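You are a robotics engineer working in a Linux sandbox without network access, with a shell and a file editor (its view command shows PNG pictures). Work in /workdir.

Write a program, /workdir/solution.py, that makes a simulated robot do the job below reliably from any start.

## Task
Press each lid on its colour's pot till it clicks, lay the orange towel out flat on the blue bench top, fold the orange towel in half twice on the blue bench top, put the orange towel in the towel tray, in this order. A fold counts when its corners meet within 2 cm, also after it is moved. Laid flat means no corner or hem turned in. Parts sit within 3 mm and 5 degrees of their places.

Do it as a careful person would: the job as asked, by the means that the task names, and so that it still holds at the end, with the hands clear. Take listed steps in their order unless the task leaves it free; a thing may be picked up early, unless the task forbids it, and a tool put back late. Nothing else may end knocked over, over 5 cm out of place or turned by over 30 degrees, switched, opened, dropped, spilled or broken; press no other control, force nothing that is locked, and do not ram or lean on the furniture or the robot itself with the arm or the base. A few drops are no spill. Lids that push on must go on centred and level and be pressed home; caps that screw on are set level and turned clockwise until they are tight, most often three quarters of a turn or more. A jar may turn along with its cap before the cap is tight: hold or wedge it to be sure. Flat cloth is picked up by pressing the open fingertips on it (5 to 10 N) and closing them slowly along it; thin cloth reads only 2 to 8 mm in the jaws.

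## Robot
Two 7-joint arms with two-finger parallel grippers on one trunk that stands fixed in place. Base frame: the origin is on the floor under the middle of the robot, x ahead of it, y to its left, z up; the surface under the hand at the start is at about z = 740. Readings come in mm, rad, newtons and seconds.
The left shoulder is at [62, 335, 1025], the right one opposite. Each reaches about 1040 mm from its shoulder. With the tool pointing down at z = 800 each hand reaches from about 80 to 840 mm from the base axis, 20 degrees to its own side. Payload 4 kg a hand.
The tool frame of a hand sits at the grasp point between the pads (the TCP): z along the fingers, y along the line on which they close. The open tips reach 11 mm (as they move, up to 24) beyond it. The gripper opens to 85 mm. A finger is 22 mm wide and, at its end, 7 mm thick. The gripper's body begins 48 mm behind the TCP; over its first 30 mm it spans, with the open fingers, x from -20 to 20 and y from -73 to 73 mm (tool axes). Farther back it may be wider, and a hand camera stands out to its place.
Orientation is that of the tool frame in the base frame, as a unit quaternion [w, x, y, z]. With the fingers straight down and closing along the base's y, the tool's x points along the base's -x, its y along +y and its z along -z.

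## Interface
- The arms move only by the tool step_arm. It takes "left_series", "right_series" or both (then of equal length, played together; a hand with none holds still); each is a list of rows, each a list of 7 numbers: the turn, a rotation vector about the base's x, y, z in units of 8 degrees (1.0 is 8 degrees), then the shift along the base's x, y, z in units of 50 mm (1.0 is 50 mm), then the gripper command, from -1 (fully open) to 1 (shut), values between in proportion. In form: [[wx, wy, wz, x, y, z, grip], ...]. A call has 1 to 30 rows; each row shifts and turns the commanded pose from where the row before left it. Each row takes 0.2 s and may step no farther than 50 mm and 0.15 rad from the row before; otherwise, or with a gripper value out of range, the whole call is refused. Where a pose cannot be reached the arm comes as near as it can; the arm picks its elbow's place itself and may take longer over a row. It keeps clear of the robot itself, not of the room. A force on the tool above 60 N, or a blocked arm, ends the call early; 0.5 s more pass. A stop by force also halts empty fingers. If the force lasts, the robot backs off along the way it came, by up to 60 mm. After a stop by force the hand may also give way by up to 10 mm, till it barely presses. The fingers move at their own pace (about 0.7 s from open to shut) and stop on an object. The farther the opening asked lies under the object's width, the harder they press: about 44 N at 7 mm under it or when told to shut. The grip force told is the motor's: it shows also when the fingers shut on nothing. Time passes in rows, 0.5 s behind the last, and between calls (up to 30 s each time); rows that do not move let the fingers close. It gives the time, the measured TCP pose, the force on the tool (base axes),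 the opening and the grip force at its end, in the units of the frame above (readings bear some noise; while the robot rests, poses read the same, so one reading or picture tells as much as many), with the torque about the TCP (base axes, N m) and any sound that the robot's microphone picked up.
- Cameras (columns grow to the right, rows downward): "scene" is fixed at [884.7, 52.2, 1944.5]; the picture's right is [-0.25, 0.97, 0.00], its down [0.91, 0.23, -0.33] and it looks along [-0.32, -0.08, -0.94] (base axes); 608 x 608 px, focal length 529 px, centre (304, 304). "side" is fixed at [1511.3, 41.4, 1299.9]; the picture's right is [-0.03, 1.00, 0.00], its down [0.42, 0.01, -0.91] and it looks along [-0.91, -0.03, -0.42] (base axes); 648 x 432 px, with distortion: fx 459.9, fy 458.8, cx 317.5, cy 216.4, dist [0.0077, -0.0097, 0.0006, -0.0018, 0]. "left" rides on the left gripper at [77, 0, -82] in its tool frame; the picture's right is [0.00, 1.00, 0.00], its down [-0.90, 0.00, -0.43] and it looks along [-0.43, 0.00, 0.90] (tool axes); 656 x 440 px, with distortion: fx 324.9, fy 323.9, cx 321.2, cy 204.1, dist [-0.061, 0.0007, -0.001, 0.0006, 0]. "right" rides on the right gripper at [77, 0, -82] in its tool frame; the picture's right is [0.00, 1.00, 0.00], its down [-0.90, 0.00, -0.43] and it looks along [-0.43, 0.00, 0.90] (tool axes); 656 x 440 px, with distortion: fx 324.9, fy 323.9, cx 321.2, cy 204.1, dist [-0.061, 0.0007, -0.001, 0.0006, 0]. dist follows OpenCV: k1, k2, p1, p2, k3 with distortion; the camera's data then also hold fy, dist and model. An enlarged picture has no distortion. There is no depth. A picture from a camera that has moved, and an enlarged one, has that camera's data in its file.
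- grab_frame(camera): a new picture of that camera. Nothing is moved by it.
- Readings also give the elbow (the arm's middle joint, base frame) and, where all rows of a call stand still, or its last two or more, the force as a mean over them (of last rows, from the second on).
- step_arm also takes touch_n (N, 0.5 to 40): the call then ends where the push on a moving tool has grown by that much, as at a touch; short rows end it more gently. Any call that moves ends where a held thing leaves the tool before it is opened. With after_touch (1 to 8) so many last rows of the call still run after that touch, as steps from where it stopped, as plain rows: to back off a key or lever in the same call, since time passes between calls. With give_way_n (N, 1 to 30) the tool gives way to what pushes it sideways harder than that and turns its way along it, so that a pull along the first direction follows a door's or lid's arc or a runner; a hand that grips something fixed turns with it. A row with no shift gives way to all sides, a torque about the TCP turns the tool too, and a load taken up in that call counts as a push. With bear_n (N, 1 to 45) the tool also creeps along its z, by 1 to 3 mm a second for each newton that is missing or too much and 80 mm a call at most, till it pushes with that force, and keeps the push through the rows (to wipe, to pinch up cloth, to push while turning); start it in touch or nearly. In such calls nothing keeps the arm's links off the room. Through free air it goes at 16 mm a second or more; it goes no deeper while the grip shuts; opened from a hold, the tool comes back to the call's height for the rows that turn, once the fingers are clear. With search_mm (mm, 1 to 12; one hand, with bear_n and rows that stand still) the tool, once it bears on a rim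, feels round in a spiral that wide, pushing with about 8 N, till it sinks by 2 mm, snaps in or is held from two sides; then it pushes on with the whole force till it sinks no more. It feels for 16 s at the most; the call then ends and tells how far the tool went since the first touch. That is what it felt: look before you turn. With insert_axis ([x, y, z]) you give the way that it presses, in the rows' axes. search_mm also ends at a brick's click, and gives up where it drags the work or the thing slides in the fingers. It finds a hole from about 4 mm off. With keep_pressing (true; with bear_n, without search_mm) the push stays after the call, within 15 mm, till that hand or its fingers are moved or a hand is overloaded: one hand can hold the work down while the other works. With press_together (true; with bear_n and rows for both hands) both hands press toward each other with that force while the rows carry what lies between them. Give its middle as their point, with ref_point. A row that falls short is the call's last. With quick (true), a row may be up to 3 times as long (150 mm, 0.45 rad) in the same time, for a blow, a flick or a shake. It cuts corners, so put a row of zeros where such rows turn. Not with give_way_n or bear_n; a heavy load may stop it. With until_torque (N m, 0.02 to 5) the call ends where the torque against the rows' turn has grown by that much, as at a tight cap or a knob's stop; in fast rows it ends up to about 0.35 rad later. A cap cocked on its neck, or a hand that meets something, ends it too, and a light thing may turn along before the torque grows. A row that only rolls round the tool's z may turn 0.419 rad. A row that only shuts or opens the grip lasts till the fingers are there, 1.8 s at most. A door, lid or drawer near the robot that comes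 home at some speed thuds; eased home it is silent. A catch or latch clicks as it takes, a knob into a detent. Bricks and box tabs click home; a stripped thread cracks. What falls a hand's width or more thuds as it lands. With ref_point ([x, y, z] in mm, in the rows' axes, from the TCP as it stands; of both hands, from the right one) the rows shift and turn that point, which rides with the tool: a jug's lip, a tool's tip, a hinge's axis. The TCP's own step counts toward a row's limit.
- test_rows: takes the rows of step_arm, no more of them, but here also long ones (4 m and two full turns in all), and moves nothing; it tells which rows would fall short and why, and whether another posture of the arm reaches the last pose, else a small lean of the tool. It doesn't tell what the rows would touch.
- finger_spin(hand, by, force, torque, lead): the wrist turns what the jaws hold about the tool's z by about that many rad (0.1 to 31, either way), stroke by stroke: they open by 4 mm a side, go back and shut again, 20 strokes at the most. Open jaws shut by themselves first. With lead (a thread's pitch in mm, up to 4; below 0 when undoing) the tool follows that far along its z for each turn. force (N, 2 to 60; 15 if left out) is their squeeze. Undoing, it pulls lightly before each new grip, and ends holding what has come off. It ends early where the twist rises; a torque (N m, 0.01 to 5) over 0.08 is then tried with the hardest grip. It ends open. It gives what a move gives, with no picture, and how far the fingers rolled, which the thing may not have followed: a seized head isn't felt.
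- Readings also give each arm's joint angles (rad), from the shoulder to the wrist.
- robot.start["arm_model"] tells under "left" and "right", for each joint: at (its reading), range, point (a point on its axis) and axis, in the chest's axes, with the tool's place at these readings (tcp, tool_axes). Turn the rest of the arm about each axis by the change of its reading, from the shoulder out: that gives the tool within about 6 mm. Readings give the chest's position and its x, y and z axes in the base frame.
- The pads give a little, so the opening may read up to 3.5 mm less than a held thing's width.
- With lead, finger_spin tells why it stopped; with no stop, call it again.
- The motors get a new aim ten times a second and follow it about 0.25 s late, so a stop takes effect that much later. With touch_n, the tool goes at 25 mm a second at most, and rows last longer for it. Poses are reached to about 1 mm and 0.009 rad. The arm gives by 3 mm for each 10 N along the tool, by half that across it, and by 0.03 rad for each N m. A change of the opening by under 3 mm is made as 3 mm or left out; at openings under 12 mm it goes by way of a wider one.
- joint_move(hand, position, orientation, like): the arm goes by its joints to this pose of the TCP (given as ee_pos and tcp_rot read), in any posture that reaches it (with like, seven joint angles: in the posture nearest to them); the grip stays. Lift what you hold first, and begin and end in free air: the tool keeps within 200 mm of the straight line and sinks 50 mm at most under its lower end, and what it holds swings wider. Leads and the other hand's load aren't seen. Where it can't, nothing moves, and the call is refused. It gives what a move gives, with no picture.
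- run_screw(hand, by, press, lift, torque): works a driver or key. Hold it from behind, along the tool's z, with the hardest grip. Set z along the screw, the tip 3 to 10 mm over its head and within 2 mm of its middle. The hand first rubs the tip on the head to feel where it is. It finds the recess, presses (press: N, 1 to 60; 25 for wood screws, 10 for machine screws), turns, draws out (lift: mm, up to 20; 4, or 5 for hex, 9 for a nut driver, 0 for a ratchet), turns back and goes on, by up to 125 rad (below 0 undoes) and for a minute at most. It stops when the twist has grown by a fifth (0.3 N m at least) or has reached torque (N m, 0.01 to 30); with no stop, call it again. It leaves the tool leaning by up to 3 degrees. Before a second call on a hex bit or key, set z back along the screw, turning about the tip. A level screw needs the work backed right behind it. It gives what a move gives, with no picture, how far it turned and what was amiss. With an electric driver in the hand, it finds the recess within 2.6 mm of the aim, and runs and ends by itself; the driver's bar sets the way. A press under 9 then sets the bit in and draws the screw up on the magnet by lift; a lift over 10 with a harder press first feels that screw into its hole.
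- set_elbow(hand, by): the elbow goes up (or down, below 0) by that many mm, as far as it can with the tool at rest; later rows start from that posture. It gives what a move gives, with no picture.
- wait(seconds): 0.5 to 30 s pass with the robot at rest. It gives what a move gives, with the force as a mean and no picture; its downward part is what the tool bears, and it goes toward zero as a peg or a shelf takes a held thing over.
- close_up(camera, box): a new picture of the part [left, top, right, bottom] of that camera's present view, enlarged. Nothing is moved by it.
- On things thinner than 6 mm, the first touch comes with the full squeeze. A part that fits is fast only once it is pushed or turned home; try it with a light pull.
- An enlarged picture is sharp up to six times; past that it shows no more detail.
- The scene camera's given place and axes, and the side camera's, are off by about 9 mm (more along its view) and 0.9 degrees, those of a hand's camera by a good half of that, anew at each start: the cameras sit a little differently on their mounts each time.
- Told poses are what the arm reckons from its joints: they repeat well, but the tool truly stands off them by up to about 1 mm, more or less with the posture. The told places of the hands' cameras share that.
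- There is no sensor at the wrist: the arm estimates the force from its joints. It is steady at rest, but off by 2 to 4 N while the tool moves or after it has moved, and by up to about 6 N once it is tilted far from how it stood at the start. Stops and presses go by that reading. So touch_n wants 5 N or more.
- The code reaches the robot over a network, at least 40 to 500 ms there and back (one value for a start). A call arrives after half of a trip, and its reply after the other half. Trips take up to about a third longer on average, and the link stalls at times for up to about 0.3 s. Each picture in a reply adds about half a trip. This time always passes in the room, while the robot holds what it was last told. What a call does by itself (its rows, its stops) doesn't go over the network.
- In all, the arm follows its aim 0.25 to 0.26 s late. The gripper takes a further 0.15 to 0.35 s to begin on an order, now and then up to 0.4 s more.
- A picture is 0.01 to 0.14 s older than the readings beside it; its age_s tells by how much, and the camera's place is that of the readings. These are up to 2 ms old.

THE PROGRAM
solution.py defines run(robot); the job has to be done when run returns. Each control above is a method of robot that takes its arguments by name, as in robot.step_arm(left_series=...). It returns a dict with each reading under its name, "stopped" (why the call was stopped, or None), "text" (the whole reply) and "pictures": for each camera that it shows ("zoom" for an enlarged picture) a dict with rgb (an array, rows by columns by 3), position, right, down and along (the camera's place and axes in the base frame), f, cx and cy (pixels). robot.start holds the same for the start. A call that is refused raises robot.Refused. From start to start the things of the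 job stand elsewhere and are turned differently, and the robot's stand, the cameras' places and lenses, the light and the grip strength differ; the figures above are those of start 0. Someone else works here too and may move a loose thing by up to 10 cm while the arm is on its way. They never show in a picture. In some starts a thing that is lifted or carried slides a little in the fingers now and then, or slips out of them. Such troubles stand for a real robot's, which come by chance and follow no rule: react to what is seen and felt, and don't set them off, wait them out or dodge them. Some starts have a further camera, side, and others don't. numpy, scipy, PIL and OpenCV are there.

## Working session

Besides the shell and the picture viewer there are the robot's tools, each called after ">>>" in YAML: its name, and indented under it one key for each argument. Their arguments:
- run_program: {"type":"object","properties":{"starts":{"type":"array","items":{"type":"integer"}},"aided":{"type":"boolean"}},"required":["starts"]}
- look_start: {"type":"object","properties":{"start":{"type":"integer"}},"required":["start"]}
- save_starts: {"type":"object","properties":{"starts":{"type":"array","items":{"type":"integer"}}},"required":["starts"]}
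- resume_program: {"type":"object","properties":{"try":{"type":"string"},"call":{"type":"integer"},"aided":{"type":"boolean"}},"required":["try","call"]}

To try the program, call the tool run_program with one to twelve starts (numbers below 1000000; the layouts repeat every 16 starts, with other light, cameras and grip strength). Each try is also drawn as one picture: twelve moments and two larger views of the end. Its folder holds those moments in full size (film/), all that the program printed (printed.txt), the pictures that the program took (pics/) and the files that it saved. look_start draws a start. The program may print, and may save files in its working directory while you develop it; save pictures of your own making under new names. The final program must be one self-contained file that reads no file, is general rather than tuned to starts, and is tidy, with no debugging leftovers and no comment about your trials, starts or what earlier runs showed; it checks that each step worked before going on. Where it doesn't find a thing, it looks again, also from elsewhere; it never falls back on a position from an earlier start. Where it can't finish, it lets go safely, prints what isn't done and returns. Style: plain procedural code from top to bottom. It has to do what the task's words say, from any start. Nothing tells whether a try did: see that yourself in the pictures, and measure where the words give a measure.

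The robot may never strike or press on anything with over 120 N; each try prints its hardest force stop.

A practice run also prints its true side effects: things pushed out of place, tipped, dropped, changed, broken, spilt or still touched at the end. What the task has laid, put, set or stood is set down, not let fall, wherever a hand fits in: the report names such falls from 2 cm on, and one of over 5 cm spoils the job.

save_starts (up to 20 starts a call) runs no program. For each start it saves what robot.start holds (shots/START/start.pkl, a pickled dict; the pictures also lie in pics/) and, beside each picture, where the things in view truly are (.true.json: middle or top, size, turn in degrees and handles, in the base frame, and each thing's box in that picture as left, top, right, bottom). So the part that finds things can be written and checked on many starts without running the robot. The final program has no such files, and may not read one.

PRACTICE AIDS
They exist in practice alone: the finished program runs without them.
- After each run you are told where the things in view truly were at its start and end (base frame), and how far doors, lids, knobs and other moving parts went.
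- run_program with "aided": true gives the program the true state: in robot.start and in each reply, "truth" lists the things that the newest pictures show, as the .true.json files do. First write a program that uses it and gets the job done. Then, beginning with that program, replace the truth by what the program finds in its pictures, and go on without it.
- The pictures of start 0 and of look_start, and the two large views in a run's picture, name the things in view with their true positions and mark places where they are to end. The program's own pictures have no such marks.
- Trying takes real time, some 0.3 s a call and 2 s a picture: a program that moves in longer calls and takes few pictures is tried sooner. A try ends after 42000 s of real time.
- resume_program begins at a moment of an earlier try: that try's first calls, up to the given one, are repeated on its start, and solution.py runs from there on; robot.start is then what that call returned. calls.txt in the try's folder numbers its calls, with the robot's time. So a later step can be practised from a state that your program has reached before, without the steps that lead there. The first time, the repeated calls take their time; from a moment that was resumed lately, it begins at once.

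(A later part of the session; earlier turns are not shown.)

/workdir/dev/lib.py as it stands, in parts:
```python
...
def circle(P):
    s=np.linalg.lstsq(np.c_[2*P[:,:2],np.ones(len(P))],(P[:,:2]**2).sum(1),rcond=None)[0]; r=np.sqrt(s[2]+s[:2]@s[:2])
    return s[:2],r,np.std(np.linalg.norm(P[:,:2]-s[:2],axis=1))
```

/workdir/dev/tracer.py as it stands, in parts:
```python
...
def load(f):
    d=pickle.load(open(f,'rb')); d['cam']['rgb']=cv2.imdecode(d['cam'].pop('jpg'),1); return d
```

```bash
cd /workdir; cat src/30_lids.py; cat build.py
```

```text
# ---------------------------------------------------------------- pots and lids

PAINTS = {"red": (1, 10, 0.42), "yellow": (50, 12, 0.55), "green": (110, 30, 0.35), "purple": (270, 28, 0.35)}
POT_TOP, PAINT_RADIUS = BENCH + 46, 17.9
LID_MIDDLE, LID_RADIUS = BENCH + 6, 24.5
POT_SIDE_SPOTS = [(480, -420), (720, -420), (420, -620), (650, -620), (450, -220), (720, -220)]


def discs(view, colour, z, radius, tolerance):
    """Centres of the round patches of a colour that would have about that radius at the level z."""
    mask = tinted(view["hsv"], *PAINTS[colour]).astype(np.uint8)
    centres = []
    for outline in outlines(cv2.morphologyEx(mask, cv2.MORPH_OPEN, np.ones((3, 3))), 120):
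        centre, size, scatter = fit_circle(on_level(view, outline, z))
        if abs(size / radius - 1) < tolerance and scatter < 0.055 * radius:
            centres.append(centre)
    return centres


def colour_at(view, colour, place, z):
    """Whether a lid's colour shows all round a place, as it does when the lid lies there."""
    ring = [np.append(place + 17 * heading(angle), z) for angle in range(0, 360, 30)]
    return sample(view, tinted(view["hsv"], *PAINTS[colour][:2], 0.2), ring).mean() > 0.8


def nearest(places, to, within):
    close = [place for place in places if length(place - to) < within]
    return min(close, key=lambda place: length(place - to)) if close else None


def note_lids(view):
    """Remembers the lids that lie on the bench in this view; gives those seen."""
    seen = {}
    for colour in PAINTS:
        for centre in discs(view, colour, LID_MIDDLE, LID_RADIUS + 0.7, 0.09):
            if all(length(centre - pot) > 45 for pot in state["pots"].values()):
                seen[colour] = centre
    state["lids"].update(seen)
    return seen


def find_pots():
    pots = state["pots"]
    for turn in (0, 70, -70):
        for spot in POT_SIDE_SPOTS:
            view = look("right", spot, POT_TOP, 420, turn)
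            for colour in PAINTS:
                for centre in discs(view, colour, POT_TOP, PAINT_RADIUS, 0.13):
                    pots.setdefault(colour, centre)
            if len(pots) == len(PAINTS):
                return
    raise Trouble("not all pots were found")


def calibrate(hand, viewpoints):
    """Finds how a hand's camera sits on its mount by looking at the open pots from several sides.

    The right hand also measures where the pots stand; the left one takes their places as given.
    """
    colours = list(PAINTS)
    pots = np.array([state["pots"][colour] for colour in colours])
    sightings = []
    for count, (offset, distance, turn) in enumerate(viewpoints, 1):
        view = look(hand, pots.mean(0) + offset, POT_TOP, distance, turn)
        for index, colour in enumerate(colours):
            centre = nearest(discs(view, colour, POT_TOP, PAINT_RADIUS, 0.15), pots[index], 35)
            if centre is not None:
                sightings.append((index, view, np.append(centre, POT_TOP) - view["place"]))
        if count >= 5 and len(sightings) >= 16:
            break
    if len(sightings) < 6:
        raise Trouble(f"the {hand} camera does not see the pots")

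    def misfit(guess):
        misses = [guess[:3] / 20, guess[3:6] * 40, guess[6:] * (0.001 if hand == "right" else 10)]
        for index, view, ray in sightings:
            place = view["place"] + view["tool"] @ guess[:3]
            ray = Rotation.from_rotvec(view["tool"] @ guess[3:6]).apply(ray)
            hit = place + ray * (POT_TOP - place[2]) / ray[2]
            misses.append(hit[:2] - pots[index] - guess[6:].reshape(-1, 2)[index])
        return np.concatenate(misses)

    best = least_squares(misfit, np.zeros(6 + pots.size), x_scale="jac", loss="soft_l1").x
    note('calib', hand, len(sightings), np.round(best[:3], 1), np.round(np.degrees(best[3:6]), 2), 'rms', misfit(best)[14:].std().round(2), np.round(pots + best[6:].reshape(-1, 2), 1).tolist())  #dev
    mount[hand] = best[:6]
    state["pots"] = dict(zip(colours, pots + best[6:].reshape(-1, 2)))


def survey():
    state.update(pots={}, lids={})
    find_pots()
    calibrate("right", [((0, -70), 190, -90), ((0, 40), 260, -80), ((0, 0), 380, 0), ((0, -40), 230, 90),
                        ((0, 70), 190, 80), ((70, 0), 220, 40), ((-70, 0), 220, -40)])
    for spot in POT_SIDE_SPOTS[:2]:
        note_lids(look("right", spot, BENCH, 430))
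    park("right")
    move({"right": shifted(aim["right"], [-100, -60, 0])})
    calibrate("left", [((0, 0), 330, 0), ((0, 20), 230, -50), ((0, 0), 280, 60), ((-40, 30), 200, 10),
                       ((60, 30), 260, -20), ((0, 60), 300, 30), ((-60, 0), 320, -60)])
    park("left")


def find_lid(colour):
    """Looks round until the lid is seen on the bench: where it lay last, then all over this side."""
    spots = [state["lids"].pop(colour)] if colour in state["lids"] else []
    for turn in (0, 70, -70):
        for spot in spots + POT_SIDE_SPOTS:
            if colour in note_lids(look("right", spot, BENCH, 430, turn)):
                return
    raise Trouble(f"the {colour} lid was not found")


def lid_grip(colour):
    """The pose that takes a lid by its rim with the most room for the fingers.

    A far lid is reached by leaning about the closing line, which keeps it level between the pads.
    """
    lid = state["lids"][colour]
    pots = np.array(list(state["pots"].values()))
    middle, along = pots.mean(0), np.linalg.svd(pots - pots.mean(0))[2][0]
    rack = [(middle + along * way, 32, 42) for way in np.arange(-140, 141, 20)]
    others = [(place, LID_RADIUS, 42) for name, place in state["lids"].items() if name != colour]
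    obstacles = rack + others + [(pot, LID_RADIUS + 8, 68) for pot in pots]
    choices = []
    for turn in range(-90, 91, 10):
        yaw = bearing("right", lid) + 180 + turn
        closing, across = heading(yaw + 90), heading(yaw + 180)
        room = min(length(np.maximum(np.abs([(place - lid) @ closing, (place - lid) @ across]) - [span, 11], 0))
                   - radius for place, radius, span in obstacles)
        for lean in range(0, 46, 3):
            at = pose(lid, BENCH + 2.5 + 11 * np.sin(np.radians(lean)), yaw, 64, lean * across)
            at[:3] -= tool_axes(at)[:, 2] * tip_reach(2 * LID_RADIUS)
            if within_reach("right", at) and within_reach("right", shifted(at, [0, 0, 90])):
                choices.append((min(room, 15) - 0.3 * lean - 0.02 * abs(turn), at))
                break
    if not choices:
        raise Trouble(f"the {colour} lid is out of reach")
    return max(choices, key=lambda choice: choice[0])[1]


def holds_lid():
    return abs(reading("right", "gripper_width") - 2 * LID_RADIUS + 1) < 4


def pick_lid(colour):
    """Takes a lid off the bench; gives the pose it was taken in, or None."""
    if colour not in state["lids"]:
        find_lid(colour)
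    for _ in range(4):
        expected = state["lids"][colour]
        travel("right", shifted(lid_grip(colour), [0, 0, 90], OPEN))
        if colour not in note_lids(snap("right")):
            if not any(colour in note_lids(look("right", expected, BENCH, 240, turn)) for turn in (60, -60)):
                find_lid(colour)
        if length(state["lids"][colour] - expected) > 15:
            continue
        grip = lid_grip(colour)
        note('lid', colour, np.round(state['lids'][colour], 1), np.round(grip, 1))  #dev
        travel("right", shifted(grip, [0, 0, 24]), height=grip[2] + 70)
        if colour_at(snap("right"), colour, state["lids"][colour], BENCH + 12):
            break
    else:
        return None
    move({"right": grip}, step=5, touch_n=7)
    if reading("right", "ee_pos")[2] < grip[2] + 4:
        set_opening(["right"], 0)
        if holds_lid():
            return grip
        set_opening(["right"], grip[6])
    move({"right": shifted(aim["right"], [0, 0, 90])})
    return None


def heard_click():
    return any("heard" in line and ("snap" in line or "click" in line) for line in state["told"].splitlines())


def press_down(most, stroke):
    """Pushes down in short strokes till there is a click or that many newtons; tells whether it clicked."""
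    for _ in range(8):
        if heard_click() or reading("right", "ft_force")[2] > most:
            break
        if not move({"right": shifted(aim["right"], [0, 0, -stroke])}, step=stroke / 2):
            break
    return heard_click()


def set_lid_on(colour, grip):
    """Carries the held lid to its pot and seats it; gives None if it was lost, else whether it clicked."""
    lid, pot = state["lids"].pop(colour), state["pots"][colour]
    turn = wrap(bearing("right", pot) - bearing("right", lid))
    spin = Rotation.from_euler("z", turn, degrees=True).as_matrix()[:2, :2]
    seat = pose(pot + spin @ (grip[:2] - lid), grip[2] + POT_TOP - BENCH, grip[5] + turn, 0, spin @ grip[3:5])
    lifted = shifted(aim["right"], [0, 0, POT_TOP - BENCH + 12])
    aside = shifted(seat, [*(45 * heading(seat[5])), 14])
    clicked = None
    if move({"right": lifted}, {"right": aside}, step=30) and holds_lid():
        seen = nearest(discs(snap("right"), colour, POT_TOP, PAINT_RADIUS, 0.1), pot, 120)
        note('pot', colour, np.round(pot, 1), seen)  #dev
        if seen is not None and length(seen - pot) > 3:
            seat = shifted(seat, seen - pot)
            state["pots"][colour] = seen
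        if move({"right": shifted(seat, [0, 0, 12])}, {"right": shifted(seat, [0, 0, 3])}, step=15) and holds_lid():
            move({"right": shifted(seat, [0, 0, -12])}, step=2, touch_n=6)
            clicked = press_down(9, 2.5)
    set_opening(["right"], grip[6])
    move({"right": shifted(aim["right"], [0, 0, 45])})
    return clicked


def press_lid_home(colour):
    """Presses the middle of a seated lid with the shut fingertips; tells whether it clicked."""
    pot = state["pots"][colour]
    on_top = pose(pot, POT_TOP + 5 + tip_reach(0), bearing("right", pot) + 180, 0)
    if not travel("right", shifted(on_top, [0, 0, 30]), height=on_top[2] + 30):
        return False
    set_opening(["right"], 0)
    move({"right": shifted(on_top, [0, 0, 8])}, step=15)
    move({"right": shifted(on_top, [0, 0, -3])}, step=3, touch_n=6)
    clicked = press_down(44, 3.5)
    move({"right": shifted(on_top, [0, 0, 60])})
    return clicked


def cap_pot(colour):
    for _ in range(5):
        grip = pick_lid(colour)
        clicked = None if grip is None else set_lid_on(colour, grip)
        if clicked is not None and (clicked or press_lid_home(colour)):
            return
    raise Trouble(f"the {colour} lid did not click onto its pot")


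def cap_pots():
    for colour in PAINTS:
        cap_pot(colour)
    park("right")
"""build.py [final] [runfile]: joins src/*.py into solution.py"""
import sys,glob,re
final='final' in sys.argv
alt=[a for a in sys.argv[1:] if a.endswith('.py')]
files=sorted(glob.glob('/workdir/src/[0-9]*.py'))
text=''.join(open(f).read() for f in files)+''.join('\n\n'+open(f).read() for f in alt)
if final: text=''.join(l for l in text.splitlines(True) if not l.rstrip().endswith('#dev'))
else: text=text.replace('import cv2\n',"import sys; sys.path.insert(0,'/workdir/dev')\nfrom tracer import Trace\nnote=lambda *a:None\nimport cv2\n",1)
open('/workdir/solution.py','w').write(text)
compile(text,'solution.py','exec'); print(len(text.splitlines()),'lines')
```

```bash
cd /workdir; cat dev/common.py dev/exp3.py dev/exp4.py dev/tracer.py dev/show.py dev/brief.py dev/zoom.py dev/crop.py; ls runs; nproc; python3 -c "import mujoco" 
```

```text
def side_view():
    state["robot"].grab_frame(camera="side")
def truth(name):
    for t in state['reply'].get('truth',[]):
        if t['name']==name: return t
def own(): return np.array(truth('orange towel')['own_corners'])
def dev_zone():
    import os,json,glob
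    n=int(os.getcwd().split('start')[-1]); state['n']=n; T={}
    for f in sorted(glob.glob(f'/workdir/shots/{n%16}/pics/*.true.json')):
        d=json.load(open(f)); T.update({t['name']:t for t in (d if isinstance(d,list) else d['things'])})
    b=T['blue bench top']['top']; t=T['tray']; a=np.radians(t['yaw'])
    edge=t['top'][1]-120*abs(np.sin(a))-150*abs(np.cos(a))
    state['near']=b[0]-350; state['middle']=(edge+b[1]-270)/2; state['T']=T; state['rack']=(np.array([state['near']+190,b[1]-300]),heading(0),np.array([152,30])); state['tray']=(np.array(t['top'][:2]),heading(t['yaw']),np.array([150,120])); state['twist']={}
def dev_start(robot,resume=False):
    import pickle
    robot = Trace(robot); globals()['note'] = robot.note
    if resume:
        state.update(robot=robot,reply=robot.start,told='')
        for h in HANDS:
            aim[h]=pose((0,0),0,bearing(h,reading(h,'ee_pos'))+180,0 if thickness(h)<12 else thickness(h)); adopt_measured_pose(h)
    else: take_over(robot)
    dev_zone(); M=pickle.load(open('/workdir/dev/mounts.pkl','rb'))
    if state['n'] in M: mount.update(M[state['n']])
    else: survey()
def tr(tag):
    t=truth('orange towel'); note('TR',tag,np.round(own()).astype(int).tolist(),'top',t['top_z'],'open',t['lies_open'])
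def report(tag):
    o=own(); t=truth('orange towel'); d=lambda i,j:round(length(o[i]-o[j]))
    note('REPORT',tag,'hems',d(0,1),d(3,2),'sides',d(0,3),d(1,2),'diag',d(0,2),d(1,3),'top',t['top_z'],'open',t['lies_open'],np.round(o).astype(int).tolist())
def tipat(hand,place,h,way,opening=0):
    return level_pose(hand,np.array(place,float),h,pinch_yaw(hand,place,way),opening)
def plough(hand,a,b,h,step=10,**kw):
    a=np.array(a,float); b=np.array(b,float); way=unit(b-a)
    travel(hand,tipat(hand,a,30,way),height=830); move({hand:tipat(hand,a,h,way)},step=10)
    note('down',reading(hand,'ft_force'))
    move({hand:tipat(hand,b,h,way)},step=step,**kw); note('end',reading(hand,'ft_force')); tr('ploughed')
    move({hand:shifted(aim[hand],[0,0,40])},step=20)
def pinch2(low,opening,bear=9,pile=14,rate=4):
    if not move({h:shifted(at,[0,0,pile+6],opening) for h,at in low.items()},step=20): note('no way')
    move(low,step=5,touch_n=6)
    ops=[*np.arange(opening-rate,11,-rate),0]
    closing=[{h:shifted(aim[h],[0.05*r],o) for h in low} for r,o in enumerate(ops,1)]
    move({'rows':2},*closing,{'rows':2},bear_n=bear)
    note('pinch2',opening,bear,[(h,thickness(h),float(reading(h,'grasp_force'))) for h in low]); tr('pinched')
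def box(plan):
    (cx,cy),(a,b),ang=cv2.minAreaRect(plan['outline'].astype(np.float32))
    if a<b: a,b,ang=b,a,ang+90
    note('box',round(cx),round(cy),round(a),round(b),round(ang))
    return np.array([cx,cy]),heading(ang),heading(ang+90)
def pair(mid,h,span,line,leans,opening=0):
    out={}
    for hand,lean in zip(HANDS,leans):
        o=SIDE[hand]*heading(line); b=bearing(hand,mid)+180
        out[hand]=tips_pose(mid+o*span/2,h,b+wrap(angle_of(o)+180-b),opening,-lean*o)
    return out
def pics():
    for h in HANDS: state['robot'].grab_frame(camera=h)
    side_view()
def soft_path(end,d,hanging,run=90):
    """end: where the hold ends up"""
    st=[(-run-30,hanging+14),(-run*.45,hanging-8),(25,hanging-34),(hanging/2+25,hanging/2-12),(hanging-35,28),(hanging-3,12),(hanging,5)]
    return [(end+(w-hanging)*d,h) for w,h in st]
def rel(tag,mid,line):
    o=own(); a=heading(line); note('REL',tag,[(round((p[:2]-mid)@a),round((p[:2]-mid)@-left_of(a)),round(p[2]-740)) for p in o])
def report(tag):
    state['reply']=state['robot'].grab_frame(camera='side')|{k:v for k,v in state['reply'].items() if k not in('truth','pictures')}
    o=own(); t=truth('orange towel'); d=lambda i,j:round(length(o[i,:2]-o[j,:2]))
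    note('REPORT',tag,'hems',d(0,1),d(3,2),'sides',d(0,3),d(1,2),'diag',d(0,2),d(1,3),'top',t['top_z'],'open',t['lies_open'],np.round(o).astype(int).tolist())
def fold_pair(centre,along,crease,depth,direction,final_centre):
    across=left_of(along)
    grips={h:(centre+SIDE[h]*along*(crease/2-18),across) for h in HANDS}
    if not any(pinch(grips,10) for _ in range(3)): raise Lost
    hanging=depth-PINCH_OPENING/2
    path=laying_path(final_centre-direction*depth/2,direction,hanging); span=crease-36-3
    line=hoist(centre,hanging+45,span,angle_of(direction)+90,90)
    carry(both_holding(*path[0],span,line,90),{'rows':3},step=20)
    side_view()
    carry(*[both_holding(p,h,span,line,90) for p,h in path[1:]],step=20)
    report('laid')
    let_go(HANDS)
def fold_single(hand,centre,across,depth,direction,final_centre):
    park_if_near(OTHER[hand])
    if not any(pinch({hand:(centre,across)},12) for _ in range(3)): raise Lost
    hanging=depth-PINCH_OPENING/2
    path=laying_path(final_centre-direction*depth/2,direction,hanging)
    carry({hand:holding(hand,centre,hanging+40,across)},{'rows':2},step=20)
    carry({hand:holding(hand,path[0][0],hanging+35,across)},{'rows':3},step=25)
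    side_view()
    carry(*[{hand:holding(hand,p,h,across)} for p,h in path],step=22)
    let_go([hand])
def box(plan):
    (cx,cy),(a,b),ang=cv2.minAreaRect(plan['outline'].astype(np.float32))
    if a<b: a,b,ang=b,a,ang+90
    note('box',round(cx),round(cy),round(a),round(b),round(ang))
    return np.array([cx,cy]),heading(ang),heading(ang+90)
def folds(c,variant):
    centre=c.mean(0); e=[c[1]-c[0]+c[2]-c[3],c[2]-c[1]+c[3]-c[0]]; e.sort(key=length); short,long_=unit(e[0]),unit(e[1])
    short*=np.sign(short[1]); long_*=np.sign(long_[0])
    if variant==0:
        fold_pair(centre,short,294,213,heading(0),zone_place(190))
        report('fold1'); centre,lo,sh=box(overview()); sh*=np.sign(sh[0])
        fold_pair(centre,-sh,213,147,heading(90),zone_place(190))
    else:
        fold_pair(centre,-long_,426,147,heading(90),zone_place(245))
        report('fold1'); centre,lo,sh=box(overview()); lo*=np.sign(lo[0])
        fold_single('left',centre,lo,213,heading(0),zone_place(190))
    report('fold2'); box(overview())
def run(robot):
    dev_start(robot); state['rounds']=5
    try: c=spread_towel()
    except Trouble: return
    report('flat')
    try: folds(c,{0:0,1:1,2:0,3:1,4:0,5:1,6:0,8:1,10:0,12:1,13:0,15:1}[state['n']])
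    except Lost: note('LOST fold')
def run(robot):
    dev_start(robot,True); tr('start')
    l,r=fingertips('left')[:2],fingertips('right')[:2]; mid=(l+r)/2; line=angle_of(l-r); span=length(l-r); leans=(18,18); opening=56
    for h in('right','left'):
        set_opening([h],40); move({h:pair(mid,22,span,line,leans,40)[h]},step=12); state['robot'].grab_frame(camera=h)
        move({h:pair(mid,22,span,line,leans,0)[h]},{'rows':2}); note('regrip',h,thickness(h),reading(h,'grasp_force')); state['robot'].grab_frame(camera=h)
    hanging=213-opening/2-22; d=heading(line-90); path=soft_path(zone_place(330),d,hanging)
    move(pair(mid,hanging+45,span,line,leans),{'rows':3},step=20); rel('hanging',mid,line); pics()
    move(pair(*path[0],span,line,leans),{'rows':3},step=25); rel('start',path[0][0],line)
    move(*[pair(p,h,span,line,leans) for p,h in path[1:]],step=20); rel('laid',path[-1][0],line)
    set_opening(HANDS,24); move({h:shifted(aim[h],[0,0,80]) for h in HANDS},step=15); report('fold2'); rel('free',path[-1][0],line); side_view(); box(overview())
"""Development wrapper: writes each call, its reply and the truth to trace.txt; keeps pictures with their state."""
import numpy as np, time, pickle, sys, builtins, cv2
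class Trace:
    def __init__(s,robot):
        s.r=robot; s.start=robot.start; s.Refused=robot.Refused; s.f=open('trace.txt','w',buffering=1); s.n=0; s.t0=time.time(); s.state=robot.start
    def note(s,*a): s.f.write('## '+' '.join(map(str,a))+'\n')
    def __getattr__(s,name):
        def call(**kw):
            try: r=getattr(s.r,name)(**kw)
            except s.Refused as e:
                s.f.write(f'REFUSED {name} {e}\n'); raise
            s.n+=1
            opts={k:(len(v) if k.endswith('series') else v) for k,v in kw.items() if k not in('like','orientation')}
            fr=sys._getframe(1); who=[]
            while fr and fr.f_code.co_name!='run' and len(who)<4: who.append(fr.f_code.co_name); fr=fr.f_back
            line=f"{s.n} {name[:4]} {'<'.join(w for w in who if w not in('move','<genexpr>'))} {' '.join(f'{k[:5]}={v}' for k,v in opts.items())}"
            if 'time' in r:
                s.state=r
                line+=f" t={r['time']} real={time.time()-s.t0:.0f}"
                for h in('left','right'):
                    if h+'_series' in kw or kw.get('hand')==h: line+=f"\n     {h[0]} {r[h+'_ee_pos']} F={r[h+'_ft_force']} w={r[h+'_gripper_width']} g={r[h+'_grasp_force']} q={np.round(r[h+'_joint angles'],1).tolist()}"
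                ex=[l for l in r['text'].split('\n') if not l.startswith(('time','left_','right_','chest')) and 'joints allow' not in l and not l.startswith('stops so far')]
                if ex: line+='\n     !! '+' | '.join(ex)
                for t in r.get('truth',[]):
                    if t['name']=='orange towel':
                        x=f"\n     towel {np.round(t['own_corners']).astype(int).tolist()} open={t['lies_open']} top={t['top_z']}"
                        if x!=getattr(s,'__dict__').get('lt'): line+=x; s.lt=x
                    elif 'lid' in t['name']:
                        x=(t['centre'],t['tilt'])
                        if x!=s.__dict__.get(t['name']): line+=f"\n     {t['name']} {x}"; s.__dict__[t['name']]=x
            elif name=='test_rows': line+=' '+r['text']
            for c,p in r['pictures'].items():
                q={k:v for k,v in p.items() if k!='rgb'}; q['jpg']=cv2.imencode('.png',p['rgb'])[1]
                pickle.dump(dict(mount=dict(sys._getframe(1).f_globals.get('mount',{})),cam=q,camera=kw.get('camera'),who=who,truth=r.get('truth'),state={k:v for k,v in s.state.items() if k not in('pictures','text')}),open(f'shot_{s.n:03d}.pkl','wb'))
            s.f.write(line+'\n')
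            return r
        return call
def load(f):
    d=pickle.load(open(f,'rb')); d['cam']['rgb']=cv2.imdecode(d['cam'].pop('jpg'),1); return d
"""show.py RUN a-b,c cols size: plans (or raw pictures for fixed cameras) of shots"""
import sys; sys.path.insert(0,'/workdir/dev')
from viz import *
cols=int(sys.argv[2]); size=int(sys.argv[3]); ims=[]
for item in sys.argv[1].split(' '):
    run,sel=item.split(':'); raw=sel.endswith('r'); sel=sel.rstrip('r')
    for f in sorted(glob.glob(f'/workdir/runs/{run}/shot_*.pkl')):
        n=int(f[-7:-4])
        if any(int(p.split('-')[0])<=n<=int(p.split('-')[-1]) for p in sel.split(',')):
            v=shot(f)
            if v['hand'] in s.HANDS and not raw: ims.append(draw(v,size))
            else:
                im=(v['rgb'][...,::-1]*255).astype(np.uint8)
                if v['hand']=='side' and im.shape[1]==648: im=im[:,108:540]
                k=size/max(im.shape[:2]); im=cv2.resize(im,None,fx=k,fy=k,interpolation=cv2.INTER_AREA)
                im=cv2.copyMakeBorder(im,0,size-im.shape[0],0,size-im.shape[1],0); cv2.putText(im,v['name'],(4,16),0,.5,(0,255,255),2); ims.append(im)
grid(ims,cols); print(len(ims))
"""brief.py RUN [width] [from] [to]: notes and odd events of a trace"""
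import sys,glob,re
W=int(sys.argv[2]) if len(sys.argv)>2 else 130
a=int(sys.argv[3]) if len(sys.argv)>3 else 0; b=int(sys.argv[4]) if len(sys.argv)>4 else 10**6
for run in sorted(glob.glob('/workdir/runs/'+sys.argv[1])):
    print('==',run[14:]); n=0; head=''
    for l in open(run+'/trace.txt'):
        l=l.rstrip()
        if re.match(r'\d+ ',l): n=int(l.split()[0]); head=l.split()[2]
        if not a<=n<=b: continue
        if l.startswith('##') and not l.startswith(('## calib','## flat?','## examine','## trailing')) or l.startswith('REF'): print(n,re.sub(r'array|np.float64|\s+(?=\s)|\.(?=[,\] ])','',l[3:])[:W])
        elif '!!' in l and 'stops so far' not in l and 'changed by as much' not in l and 'pushes with' not in l: print(n,head[:34],l.strip()[3:W])
"""zoom.py 'RUN:n:x,y ...' cols size span: raw crops round a place"""
import sys; sys.path.insert(0,'/workdir/dev')
from viz import *
cols=int(sys.argv[2]); size=int(sys.argv[3]); span=float(sys.argv[4]); ims=[]
for item in sys.argv[1].split(' '):
    run,n,pl=item.split(':'); v=shot(f'/workdir/runs/{run}/shot_{int(n):03d}.pkl'); d=load(f'/workdir/runs/{run}/shot_{int(n):03d}.pkl')
    t=v['truth'].get('orange towel')
    p=np.array(t['own_corners'][int(pl)],float) if ',' not in pl else np.array([*map(float,pl.split(',')),742][:3])
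    c=s.to_pixels(v,p)[0]; r=span/2*v['lens'][0,0]/s.length(p-v['place']); k=size/2/r
    im=cv2.warpAffine(np.ascontiguousarray(d['cam']['rgb'][...,::-1]),np.array([[k,0,size/2-k*c[0]],[0,k,size/2-k*c[1]]]),(size,size),flags=cv2.INTER_CUBIC)
    cv2.circle(im,(size//2,size//2),3,(255,0,255),1)
    cv2.putText(im,v['name']+' '+str(np.round(p).astype(int)),(4,16),0,.5,(0,255,255),2); ims.append(im)
grid(ims,cols)
"""crop.py 'RUN:n:u,v,r ...' cols size gamma"""
import sys; sys.path.insert(0,'/workdir/dev')
from viz import *
cols=int(sys.argv[2]); size=int(sys.argv[3]); g=float(sys.argv[4]); ims=[]
for item in sys.argv[1].split(' '):
    run,n,pl=item.split(':'); im=load(f'/workdir/runs/{run}/shot_{int(n):03d}.pkl')['cam']['rgb'][...,::-1]
    u,v,r=map(float,pl.split(',')); k=size/2/r
    im=cv2.warpAffine(np.ascontiguousarray(im),np.array([[k,0,size/2-k*u],[0,k,size/2-k*v]]),(size,size),flags=cv2.INTER_CUBIC)
    im=((im/255)**g*255).astype(np.uint8); cv2.putText(im,run[:3]+':'+n,(4,16),0,.5,(0,255,255),2); ims.append(im)
grid(ims,cols)
003_start0
004_start0
005_start0
005_start10
005_start5
006_start0
006_start1
006_start10
006_start12
006_start13
006_start14
006_start2
006_start4
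006_start5
006_start6
006_start7
006_start9
007_start0
007_start1
007_start10
007_start13
007_start15
007_start2
007_start3
007_start4
007_start7
007_start8
008_start0
008_start1
008_start10
008_start12
008_start13
008_start15
008_start2
008_start3
008_start4
008_start5
008_start6
008_start8
009_start0
009_start1
009_start15
009_start2
009_start4
009_start8
010_start0
010_start1
010_start2
010_start3
010_start4
010_start5
010_start6
010_start8
011_start0
011_start1
011_start2
011_start3
011_start4
011_start5
011_start6
011_start8
012_start0
012_start1
012_start2
012_start3
012_start4
012_start5
012_start6
012_start8
013_start1
014_start3
015_start1
016_start1
017_start1
018_start1
019_start1
020_start1
021_start1
2
```

View /workdir/start0/pics/000_scene.png

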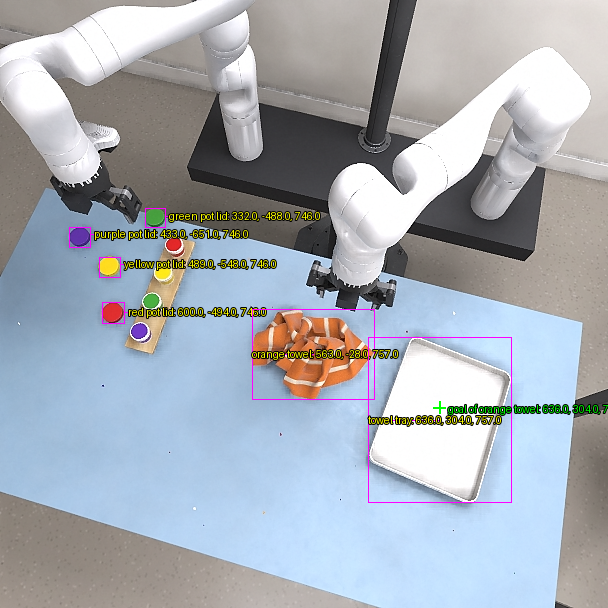

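```bash
cd /workdir; python3 -c "import mujoco; print(mujoco.__version__)" 2>&1; pip list 2>/dev/null | head -60; which gcc g++ cc clang rustc; free -g
```

```text
3.10.0
               total        used        free      shared  buff/cache   available
Mem:               3           0           3           0           0           3
Swap:              0           0           0
which: no gcc in (/usr/local/sbin:/usr/local/bin:/usr/sbin:/usr/bin:/sbin:/bin)
which: no g++ in (/usr/local/sbin:/usr/local/bin:/usr/sbin:/usr/bin:/sbin:/bin)
which: no cc in (/usr/local/sbin:/usr/local/bin:/usr/sbin:/usr/bin:/sbin:/bin)
which: no clang in (/usr/local/sbin:/usr/local/bin:/usr/sbin:/usr/bin:/sbin:/bin)
which: no rustc in (/usr/local/sbin:/usr/local/bin:/usr/sbin:/usr/bin:/sbin:/bin)
```

```bash
cd /workdir; python3 dev/brief.py '017_start1' 220; python3 dev/brief.py '016_start1' 220;  python3 dev/brief.py '019_start1' 220; python3 dev/brief.py '020_start1' 220; python3 dev/brief.py '021_start1' 220; cat shots/0/pics/*scene.true.json | head -c 3000
```

```text
== 017_start1
0 TR start [[790, 174, 741], [787, -110, 760], [363, -119, 748], [367, 165, 757]] top 760.0 open 1.0
5 pinched left [383 23] w 2.9 g 7.4 lean 0
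5 pinched right [771 32] w 3.2 g 8.2 lean 18
7 TR hanging [[713, -128, 782], [669, -174, 802], [335, 76, 781], [357, 96, 787]] top 926.0 open 0.13
10 TR laid [[726, -112, 743], [712, -111, 762], [349, 106, 758], [352, 105, 743]] top 762.0 open 0.51
12 REPORT fold1 hems 23 17 sides 432 422 diag 434 420 top 761.0 open 0.51 [[725, -113, 743], [711, -113, 761], [349, 104, 759], [352, 105, 742]]
17 box 568 45 441 150 148
21 pinched left [568 45] w 2.3 g 5.9 lean 0
21 TR pinched [[714, -109, 744], [694, -112, 757], [364, 92, 758], [368, 92, 742]] top 765.0 open 0.47
22 TR hanging [[636, 25, 741], [572, 2, 767], [521, 1, 766], [502, 63, 741]] top 982.0 open 0.11
26 TR laid [[483, 67, 741], [452, -7, 741], [417, -41, 751], [369, 80, 741]] top 786.0 open 0.27
28 REPORT fold2 hems 79 131 sides 117 50 diag 126 122 top 785.0 open 0.28 [[483, 66, 741], [452, -7, 741], [417, -41, 751], [367, 80, 741]]
32 box 496 52 252 200 180
== 016_start1
0 TR start [[790, 174, 741], [787, -110, 760], [363, -119, 748], [367, 165, 757]] top 760.0 open 1.0
5 pinched left [383 23] w 2.9 g 8.2 lean 0
5 pinched right [771 32] w 2.9 g 5.1 lean 18
8 TR hanging [[627, -206, 788], [614, -212, 795], [341, 23, 835], [383, 117, 815]] top 932.0 open 0.13
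9 carry stopped in row 5 (left hand): the arm was blocked; the commanded pose is now the measured one
== 019_start1
0 TR start [[725, -113, 743], [711, -113, 761], [349, 104, 759], [352, 105, 742]] top 761.0 open 0.51
0 {'left': ([601.55581355, 109.47361601, 822.32124496, -9.16777609,
5 pinch2 56 9 [('left', 2.9, 7.7), ('right', 3.6, 36.8)]
5 TR pinched [[709, -101, 743], [694, -102, 760], [382, 101, 760], [382, 102, 742]] top 769.0 open 0.45
12 TR undone [[732, -99, 743], [717, -102, 759], [386, 38, 758], [393, 36, 742]] top 774.0 open 0.45
15 pinch2 56 16 [('left', 2.3, 5.0), ('right', 4.9, 36.5)]
15 TR pinched [[721, -82, 744], [698, -85, 758], [407, 14, 750], [420, 11, 743]] top 779.0 open 0.4
22 TR undone [[721, -97, 745], [699, -100, 756], [370, 35, 750], [383, 30, 743]] top 775.0 open 0.46
25 pinch2 72 9 [('left', 0.0, 29.8), ('right', 5.9, 21.5)]
25 TR pinched [[706, -75, 745], [681, -79, 757], [398, 18, 748], [413, 13, 743]] top 785.0 open 0.39
26 left_=3 stopped in row 3 (left hand): the held thing left the tool; the commanded pose is now the measured one
32 TR undone [[737, -73, 745], [703, -86, 757], [369, 45, 748], [384, 38, 743]] top 782.0 open 0.44
== 020_start1
0 TR start [[706, -92, 743], [690, -93, 760], [386, 70, 760], [386, 73, 742]] top 806.0 open 0.43
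0 [570.38510105 58.33355211] 60.65395502878394 109.13168355302626
1 TR hanging [[549, 27, 755], [560, -3, 778], [499, -10, 791], [541, -9, 784]] top 994.0 open 0.07
6 TR laid [[402, 55, 741], [463, 27, 741], [392, -14, 745], [434, 14, 741]] top 773.0 open 0.27
8 REPORT fold2 hems 68 51 sides 53 83 diag 69 32 top 771.0 open 0.28 [[401, 56, 741], [463, 27, 741], [390, -12, 745], [434, 14, 741]]
13 box 513 26 218 180 152
== 021_start1
0 TR start [[706, -92, 743], [690, -93, 760], [386, 70, 760], [386, 73, 742]] top 806.0 open 0.43
4 regrip right 3.6 37.2
9 regrip left 2.9 36.9
11 REL hanging [(-27, -6, 1), (-56, 8, 27), (-93, -25, 31), (-70, -6, 29)]
15 REL start [(-34, 57, 1), (-60, 35, 10), (-92, -13, 1), (-71, 20, 10)]
16 REL laid [(-34, -165, 1), (-77, -161, 1), (-106, -168, 17), (-78, -166, 2)]
18 REPORT fold2 hems 42 31 sides 43 34 diag 73 6 top 775.0 open 0.28 [[498, 77, 741], [483, 38, 741], [462, 16, 757], [477, 39, 742]]
18 REL free [(-35, -166, 1), (-76, -160, 1), (-106, -168, 17), (-78, -166, 2)]
23 box 592 54 211 182 155
{"time_s": 0.0, "things": [{"name": "red pot lid", "centre": [600.0, -494.0, 746.0], "size": [49.0, 49.0, 12.0], "yaw": -144.0, "tilt": 0, "foot_top_z": [740.0, 752.0], "box": [102, 302, 124, 323]}, {"name": "yellow pot lid", "centre": [489.0, -548.0, 746.0], "size": [49.0, 49.0, 12.0], "yaw": -126.0, "tilt": 0, "foot_top_z": [740.0, 752.0], "box": [99, 257, 120, 277]}, {"name": "green pot lid", "centre": [332.0, -488.0, 746.0], "size": [49.0, 49.0, 12.0], "yaw": 11.0, "tilt": 0, "foot_top_z": [740.0, 752.0], "box": [145, 208, 165, 227]}, {"name": "purple pot lid", "centre": [433.0, -651.0, 746.0], "size": [49.0, 49.0, 12.0], "yaw": 5.0, "tilt": 0, "foot_top_z": [740.0, 752.0], "box": [69, 227, 90, 247]}, {"name": "orange towel", "centre": [563.0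, -28.0, 757.0], "corners": [[672.0, 23.0, 747.0], [527.0, 131.0, 741.0], [472.0, -66.0, 741.0], [634.0, -135.0, 743.0]], "top_z": 807.0, "own_corners": [[536.0, -58.0, 741.0], [634.0, -135.0, 743.0], [642.0, -44.0, 741.0], [527.0, 131.0, 741.0]], "lies_open": 0.31, "box": [252, 309, 374, 399]}, {"name": "blue bench top", "top": [680.0, -100.0, 740.0], "size": [1380.0, 700.0], "yaw": -90.0}, {"name": "tray", "top": [636.0, 304.0, 744.0], "size": [234.0, 294.0], "yaw": -97.0}, {"name": "towel tray", "centre": [636.0, 304.0, 757.0], "size": [240.0, 300.0, 35.0], "yaw": -97.0, "tilt": 0, "foot_top_z": [740.0, 775.0], "box": [368, 337, 511, 502]}]}
```

```bash
cd /workdir; cat > dev/layouts.py <<'E'
import json,glob,numpy as np,cv2
ims=[]
for n in range(16):
    T={}
    for f in sorted(glob.glob(f'/workdir/shots/{n}/pics/*.true.json')):
        T.update({t['name']:t for t in json.load(open(f))['things']})
    b=T['blue bench top']['top']; t=T['tray']; near=b[0]-350
    print(n,'near',near,'by',b[1],'tray',t['top'][:2],t['yaw']+90,'towel',T['orange towel']['centre'][:2], 'rdist',round(np.hypot(t['top'][0]-62,t['top'][1]+335)))
    im=np.full((280,380,3),255,np.uint8); P=lambda x,y:(int(190-y/4),int(275-x/4))
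    cv2.rectangle(im,P(near,b[1]-690),P(near+700,b[1]+690),(200,150,100),1)
    cv2.rectangle(im,P(near+38,b[1]-330),P(near+342,b[1]-270),(0,100,150),-1)
    a=np.radians(t['yaw']); u=np.array([np.cos(a),np.sin(a)]); v=np.array([-u[1],u[0]])
    cv2.polylines(im,[np.array([P(*(np.array(t['top'][:2])+i*120*u+j*150*v)) for i,j in((1,1),(1,-1),(-1,-1),(-1,1))])],True,0,2)
    for s in(1,-1): cv2.circle(im,P(62,335*s),5,0,-1); cv2.circle(im,P(62,335*s),178,(180,180,180),1)
    cv2.circle(im,P(*T['orange towel']['centre'][:2]),25,(0,120,255),-1); cv2.putText(im,str(n),(5,20),0,.6,0,2); ims.append(im)
cv2.imwrite('v/a.png',np.vstack([np.hstack(ims[i:i+4]) for i in range(0,16,4)]))
E
python3 dev/layouts.py; grep -n "^[0-9]* \|^##" runs/015_start1/trace.txt | cut -c1-170 | tail -32
```

```text
0 near 330.0 by -100.0 tray [636.0, 304.0] -7.0 towel [563.0, -28.0] rdist 859
1 near 330.0 by 50.0 tray [537.0, 434.0] -19.0 towel [543.0, 25.0] rdist 904
2 near 330.0 by 50.0 tray [600.0, 435.0] 12.0 towel [607.0, 52.0] rdist 939
3 near 230.0 by 50.0 tray [439.0, 381.0] 11.0 towel [548.0, 20.0] rdist 809
4 near 280.0 by 0.0 tray [594.0, 427.0] -20.0 towel [583.0, -15.0] rdist 929
5 near 280.0 by -50.0 tray [523.0, 333.0] 20.0 towel [502.0, -14.0] rdist 812
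6 near 280.0 by 0.0 tray [552.0, 352.0] 11.0 towel [578.0, -1.0] rdist 844
7 near 330.0 by 0.0 tray [626.0, 357.0] -12.0 towel [576.0, 68.0] rdist 893
8 near 230.0 by -100.0 tray [529.0, 254.0] 24.0 towel [520.0, -45.0] rdist 752
9 near 330.0 by -100.0 tray [592.0, 329.0] -5.0 towel [623.0, -16.0] rdist 850
10 near 380.0 by -50.0 tray [673.0, 253.0] 0.0 towel [585.0, -89.0] rdist 848
11 near 280.0 by -50.0 tray [454.0, 350.0] 5.0 towel [526.0, 40.0] rdist 789
12 near 380.0 by -50.0 tray [666.0, 261.0] -5.0 towel [624.0, -56.0] rdist 849
13 near 380.0 by -150.0 tray [572.0, 151.0] 4.0 towel [627.0, -103.0] rdist 704
14 near 280.0 by -100.0 tray [574.0, 279.0] -13.0 towel [525.0, -91.0] rdist 799
15 near 330.0 by -50.0 tray [598.0, 358.0] 27.0 towel [552.0, -63.0] rdist 876
38:10 step travel<plough right=15 t=195.4 real=118
39:     r [411.5, -69.4, 794.9] F=[-1.7, -0.1, 0.3] w=0.0 g=30.1 q=[0.5, 0.7, -0.1, 1.9, 0.1, 0.6, 1.6]
40:11 step plough right=3 t=196.7 real=123
41:     r [412.8, -70.1, 765.9] F=[-0.4, 1.4, 1.2] w=0.0 g=30.0 q=[0.5, 0.7, -0.1, 1.9, 0.2, 0.6, 1.6]
42:## down [-0.4  1.4  1.2]
43:12 step plough right=9 t=199.1 real=141
44:     r [353.2, -129.2, 766.7] F=[-1.8, 1.8, -0.3] w=0.0 g=29.9 q=[0.5, 0.6, -0.1, 2.2, 0.2, 0.4, 1.6]
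45:     towel [[779, 158, 741], [788, -130, 750], [354, -147, 741], [358, 142, 757]] open=1.0 top=757.0
46:## end [-1.8  1.8 -0.3]
47:## TR ploughed [[779, 158, 741], [788, -130, 750], [354, -147, 741], [358, 142, 757]] top 757.0 open 1.0
48:13 step plough right=2 t=200.1 real=148
49:     r [352.9, -129.1, 807.0] F=[-1.2, 1.9, -1.4] w=0.0 g=29.7 q=[0.5, 0.5, -0.2, 2.1, 0.2, 0.5, 1.6]
50:     towel [[779, 158, 741], [788, -130, 750], [355, -146, 746], [358, 142, 757]] open=1.0 top=757.0
51:## TR after 2 [[779, 158, 741], [788, -130, 750], [355, -146, 746], [358, 142, 757]] top 757.0 open 1.0
52:14 step travel<park right=24 t=205.5 real=160
53:     r [393.1, -556.5, 999.2] F=[-0.5, 1.0, -1.0] w=85.1 g=0.0 q=[-0.1, 0.3, 0.6, 1.7, -0.2, 1.2, 0.2]
54:15 step travel<plough left_=23 t=210.9 real=177
55:     l [415.6, 114.0, 793.1] F=[-0.5, 0.3, 1.2] w=0.0 g=29.7 q=[0.0, 0.8, -0.8, 1.9, 0.8, 0.8, 1.1]
56:16 step plough left_=3 t=212.1 real=183
57:     l [416.6, 116.3, 766.0] F=[-0.8, -0.6, 2.0] w=0.0 g=30.1 q=[0.1, 0.8, -0.7, 1.9, 0.8, 0.7, 1.1]
58:## down [-0.8 -0.6  2. ]
59:17 step plough left_=9 t=214.5 real=202
60:     l [357.2, 175.7, 766.3] F=[1.3, -1.0, -0.3] w=0.0 g=29.2 q=[0.0, 0.7, -0.7, 2.2, 0.9, 0.5, 1.0]
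61:     towel [[775, 161, 741], [780, -127, 750], [348, -138, 746], [347, 154, 753]] open=1.0 top=753.0
62:## end [ 1.3 -1.  -0.3]
63:## TR ploughed [[775, 161, 741], [780, -127, 750], [348, -138, 746], [347, 154, 753]] top 753.0 open 1.0
64:18 step plough left_=2 t=215.5 real=206
65:     l [356.6, 175.5, 806.6] F=[0.6, 0.3, -0.3] w=0.0 g=29.7 q=[-0.1, 0.6, -0.8, 2.2, 0.8, 0.6, 1.1]
66:## TR after 3 [[775, 161, 741], [780, -127, 750], [348, -138, 746], [347, 154, 753]] top 753.0 open 1.0
67:19 wait  secon=4 t=220.1 real=219
68:## TR later [[775, 161, 741], [780, -127, 750], [348, -138, 746], [347, 154, 753]] top 753.0 open 1.0
69:20 grab side_view camer=side
```

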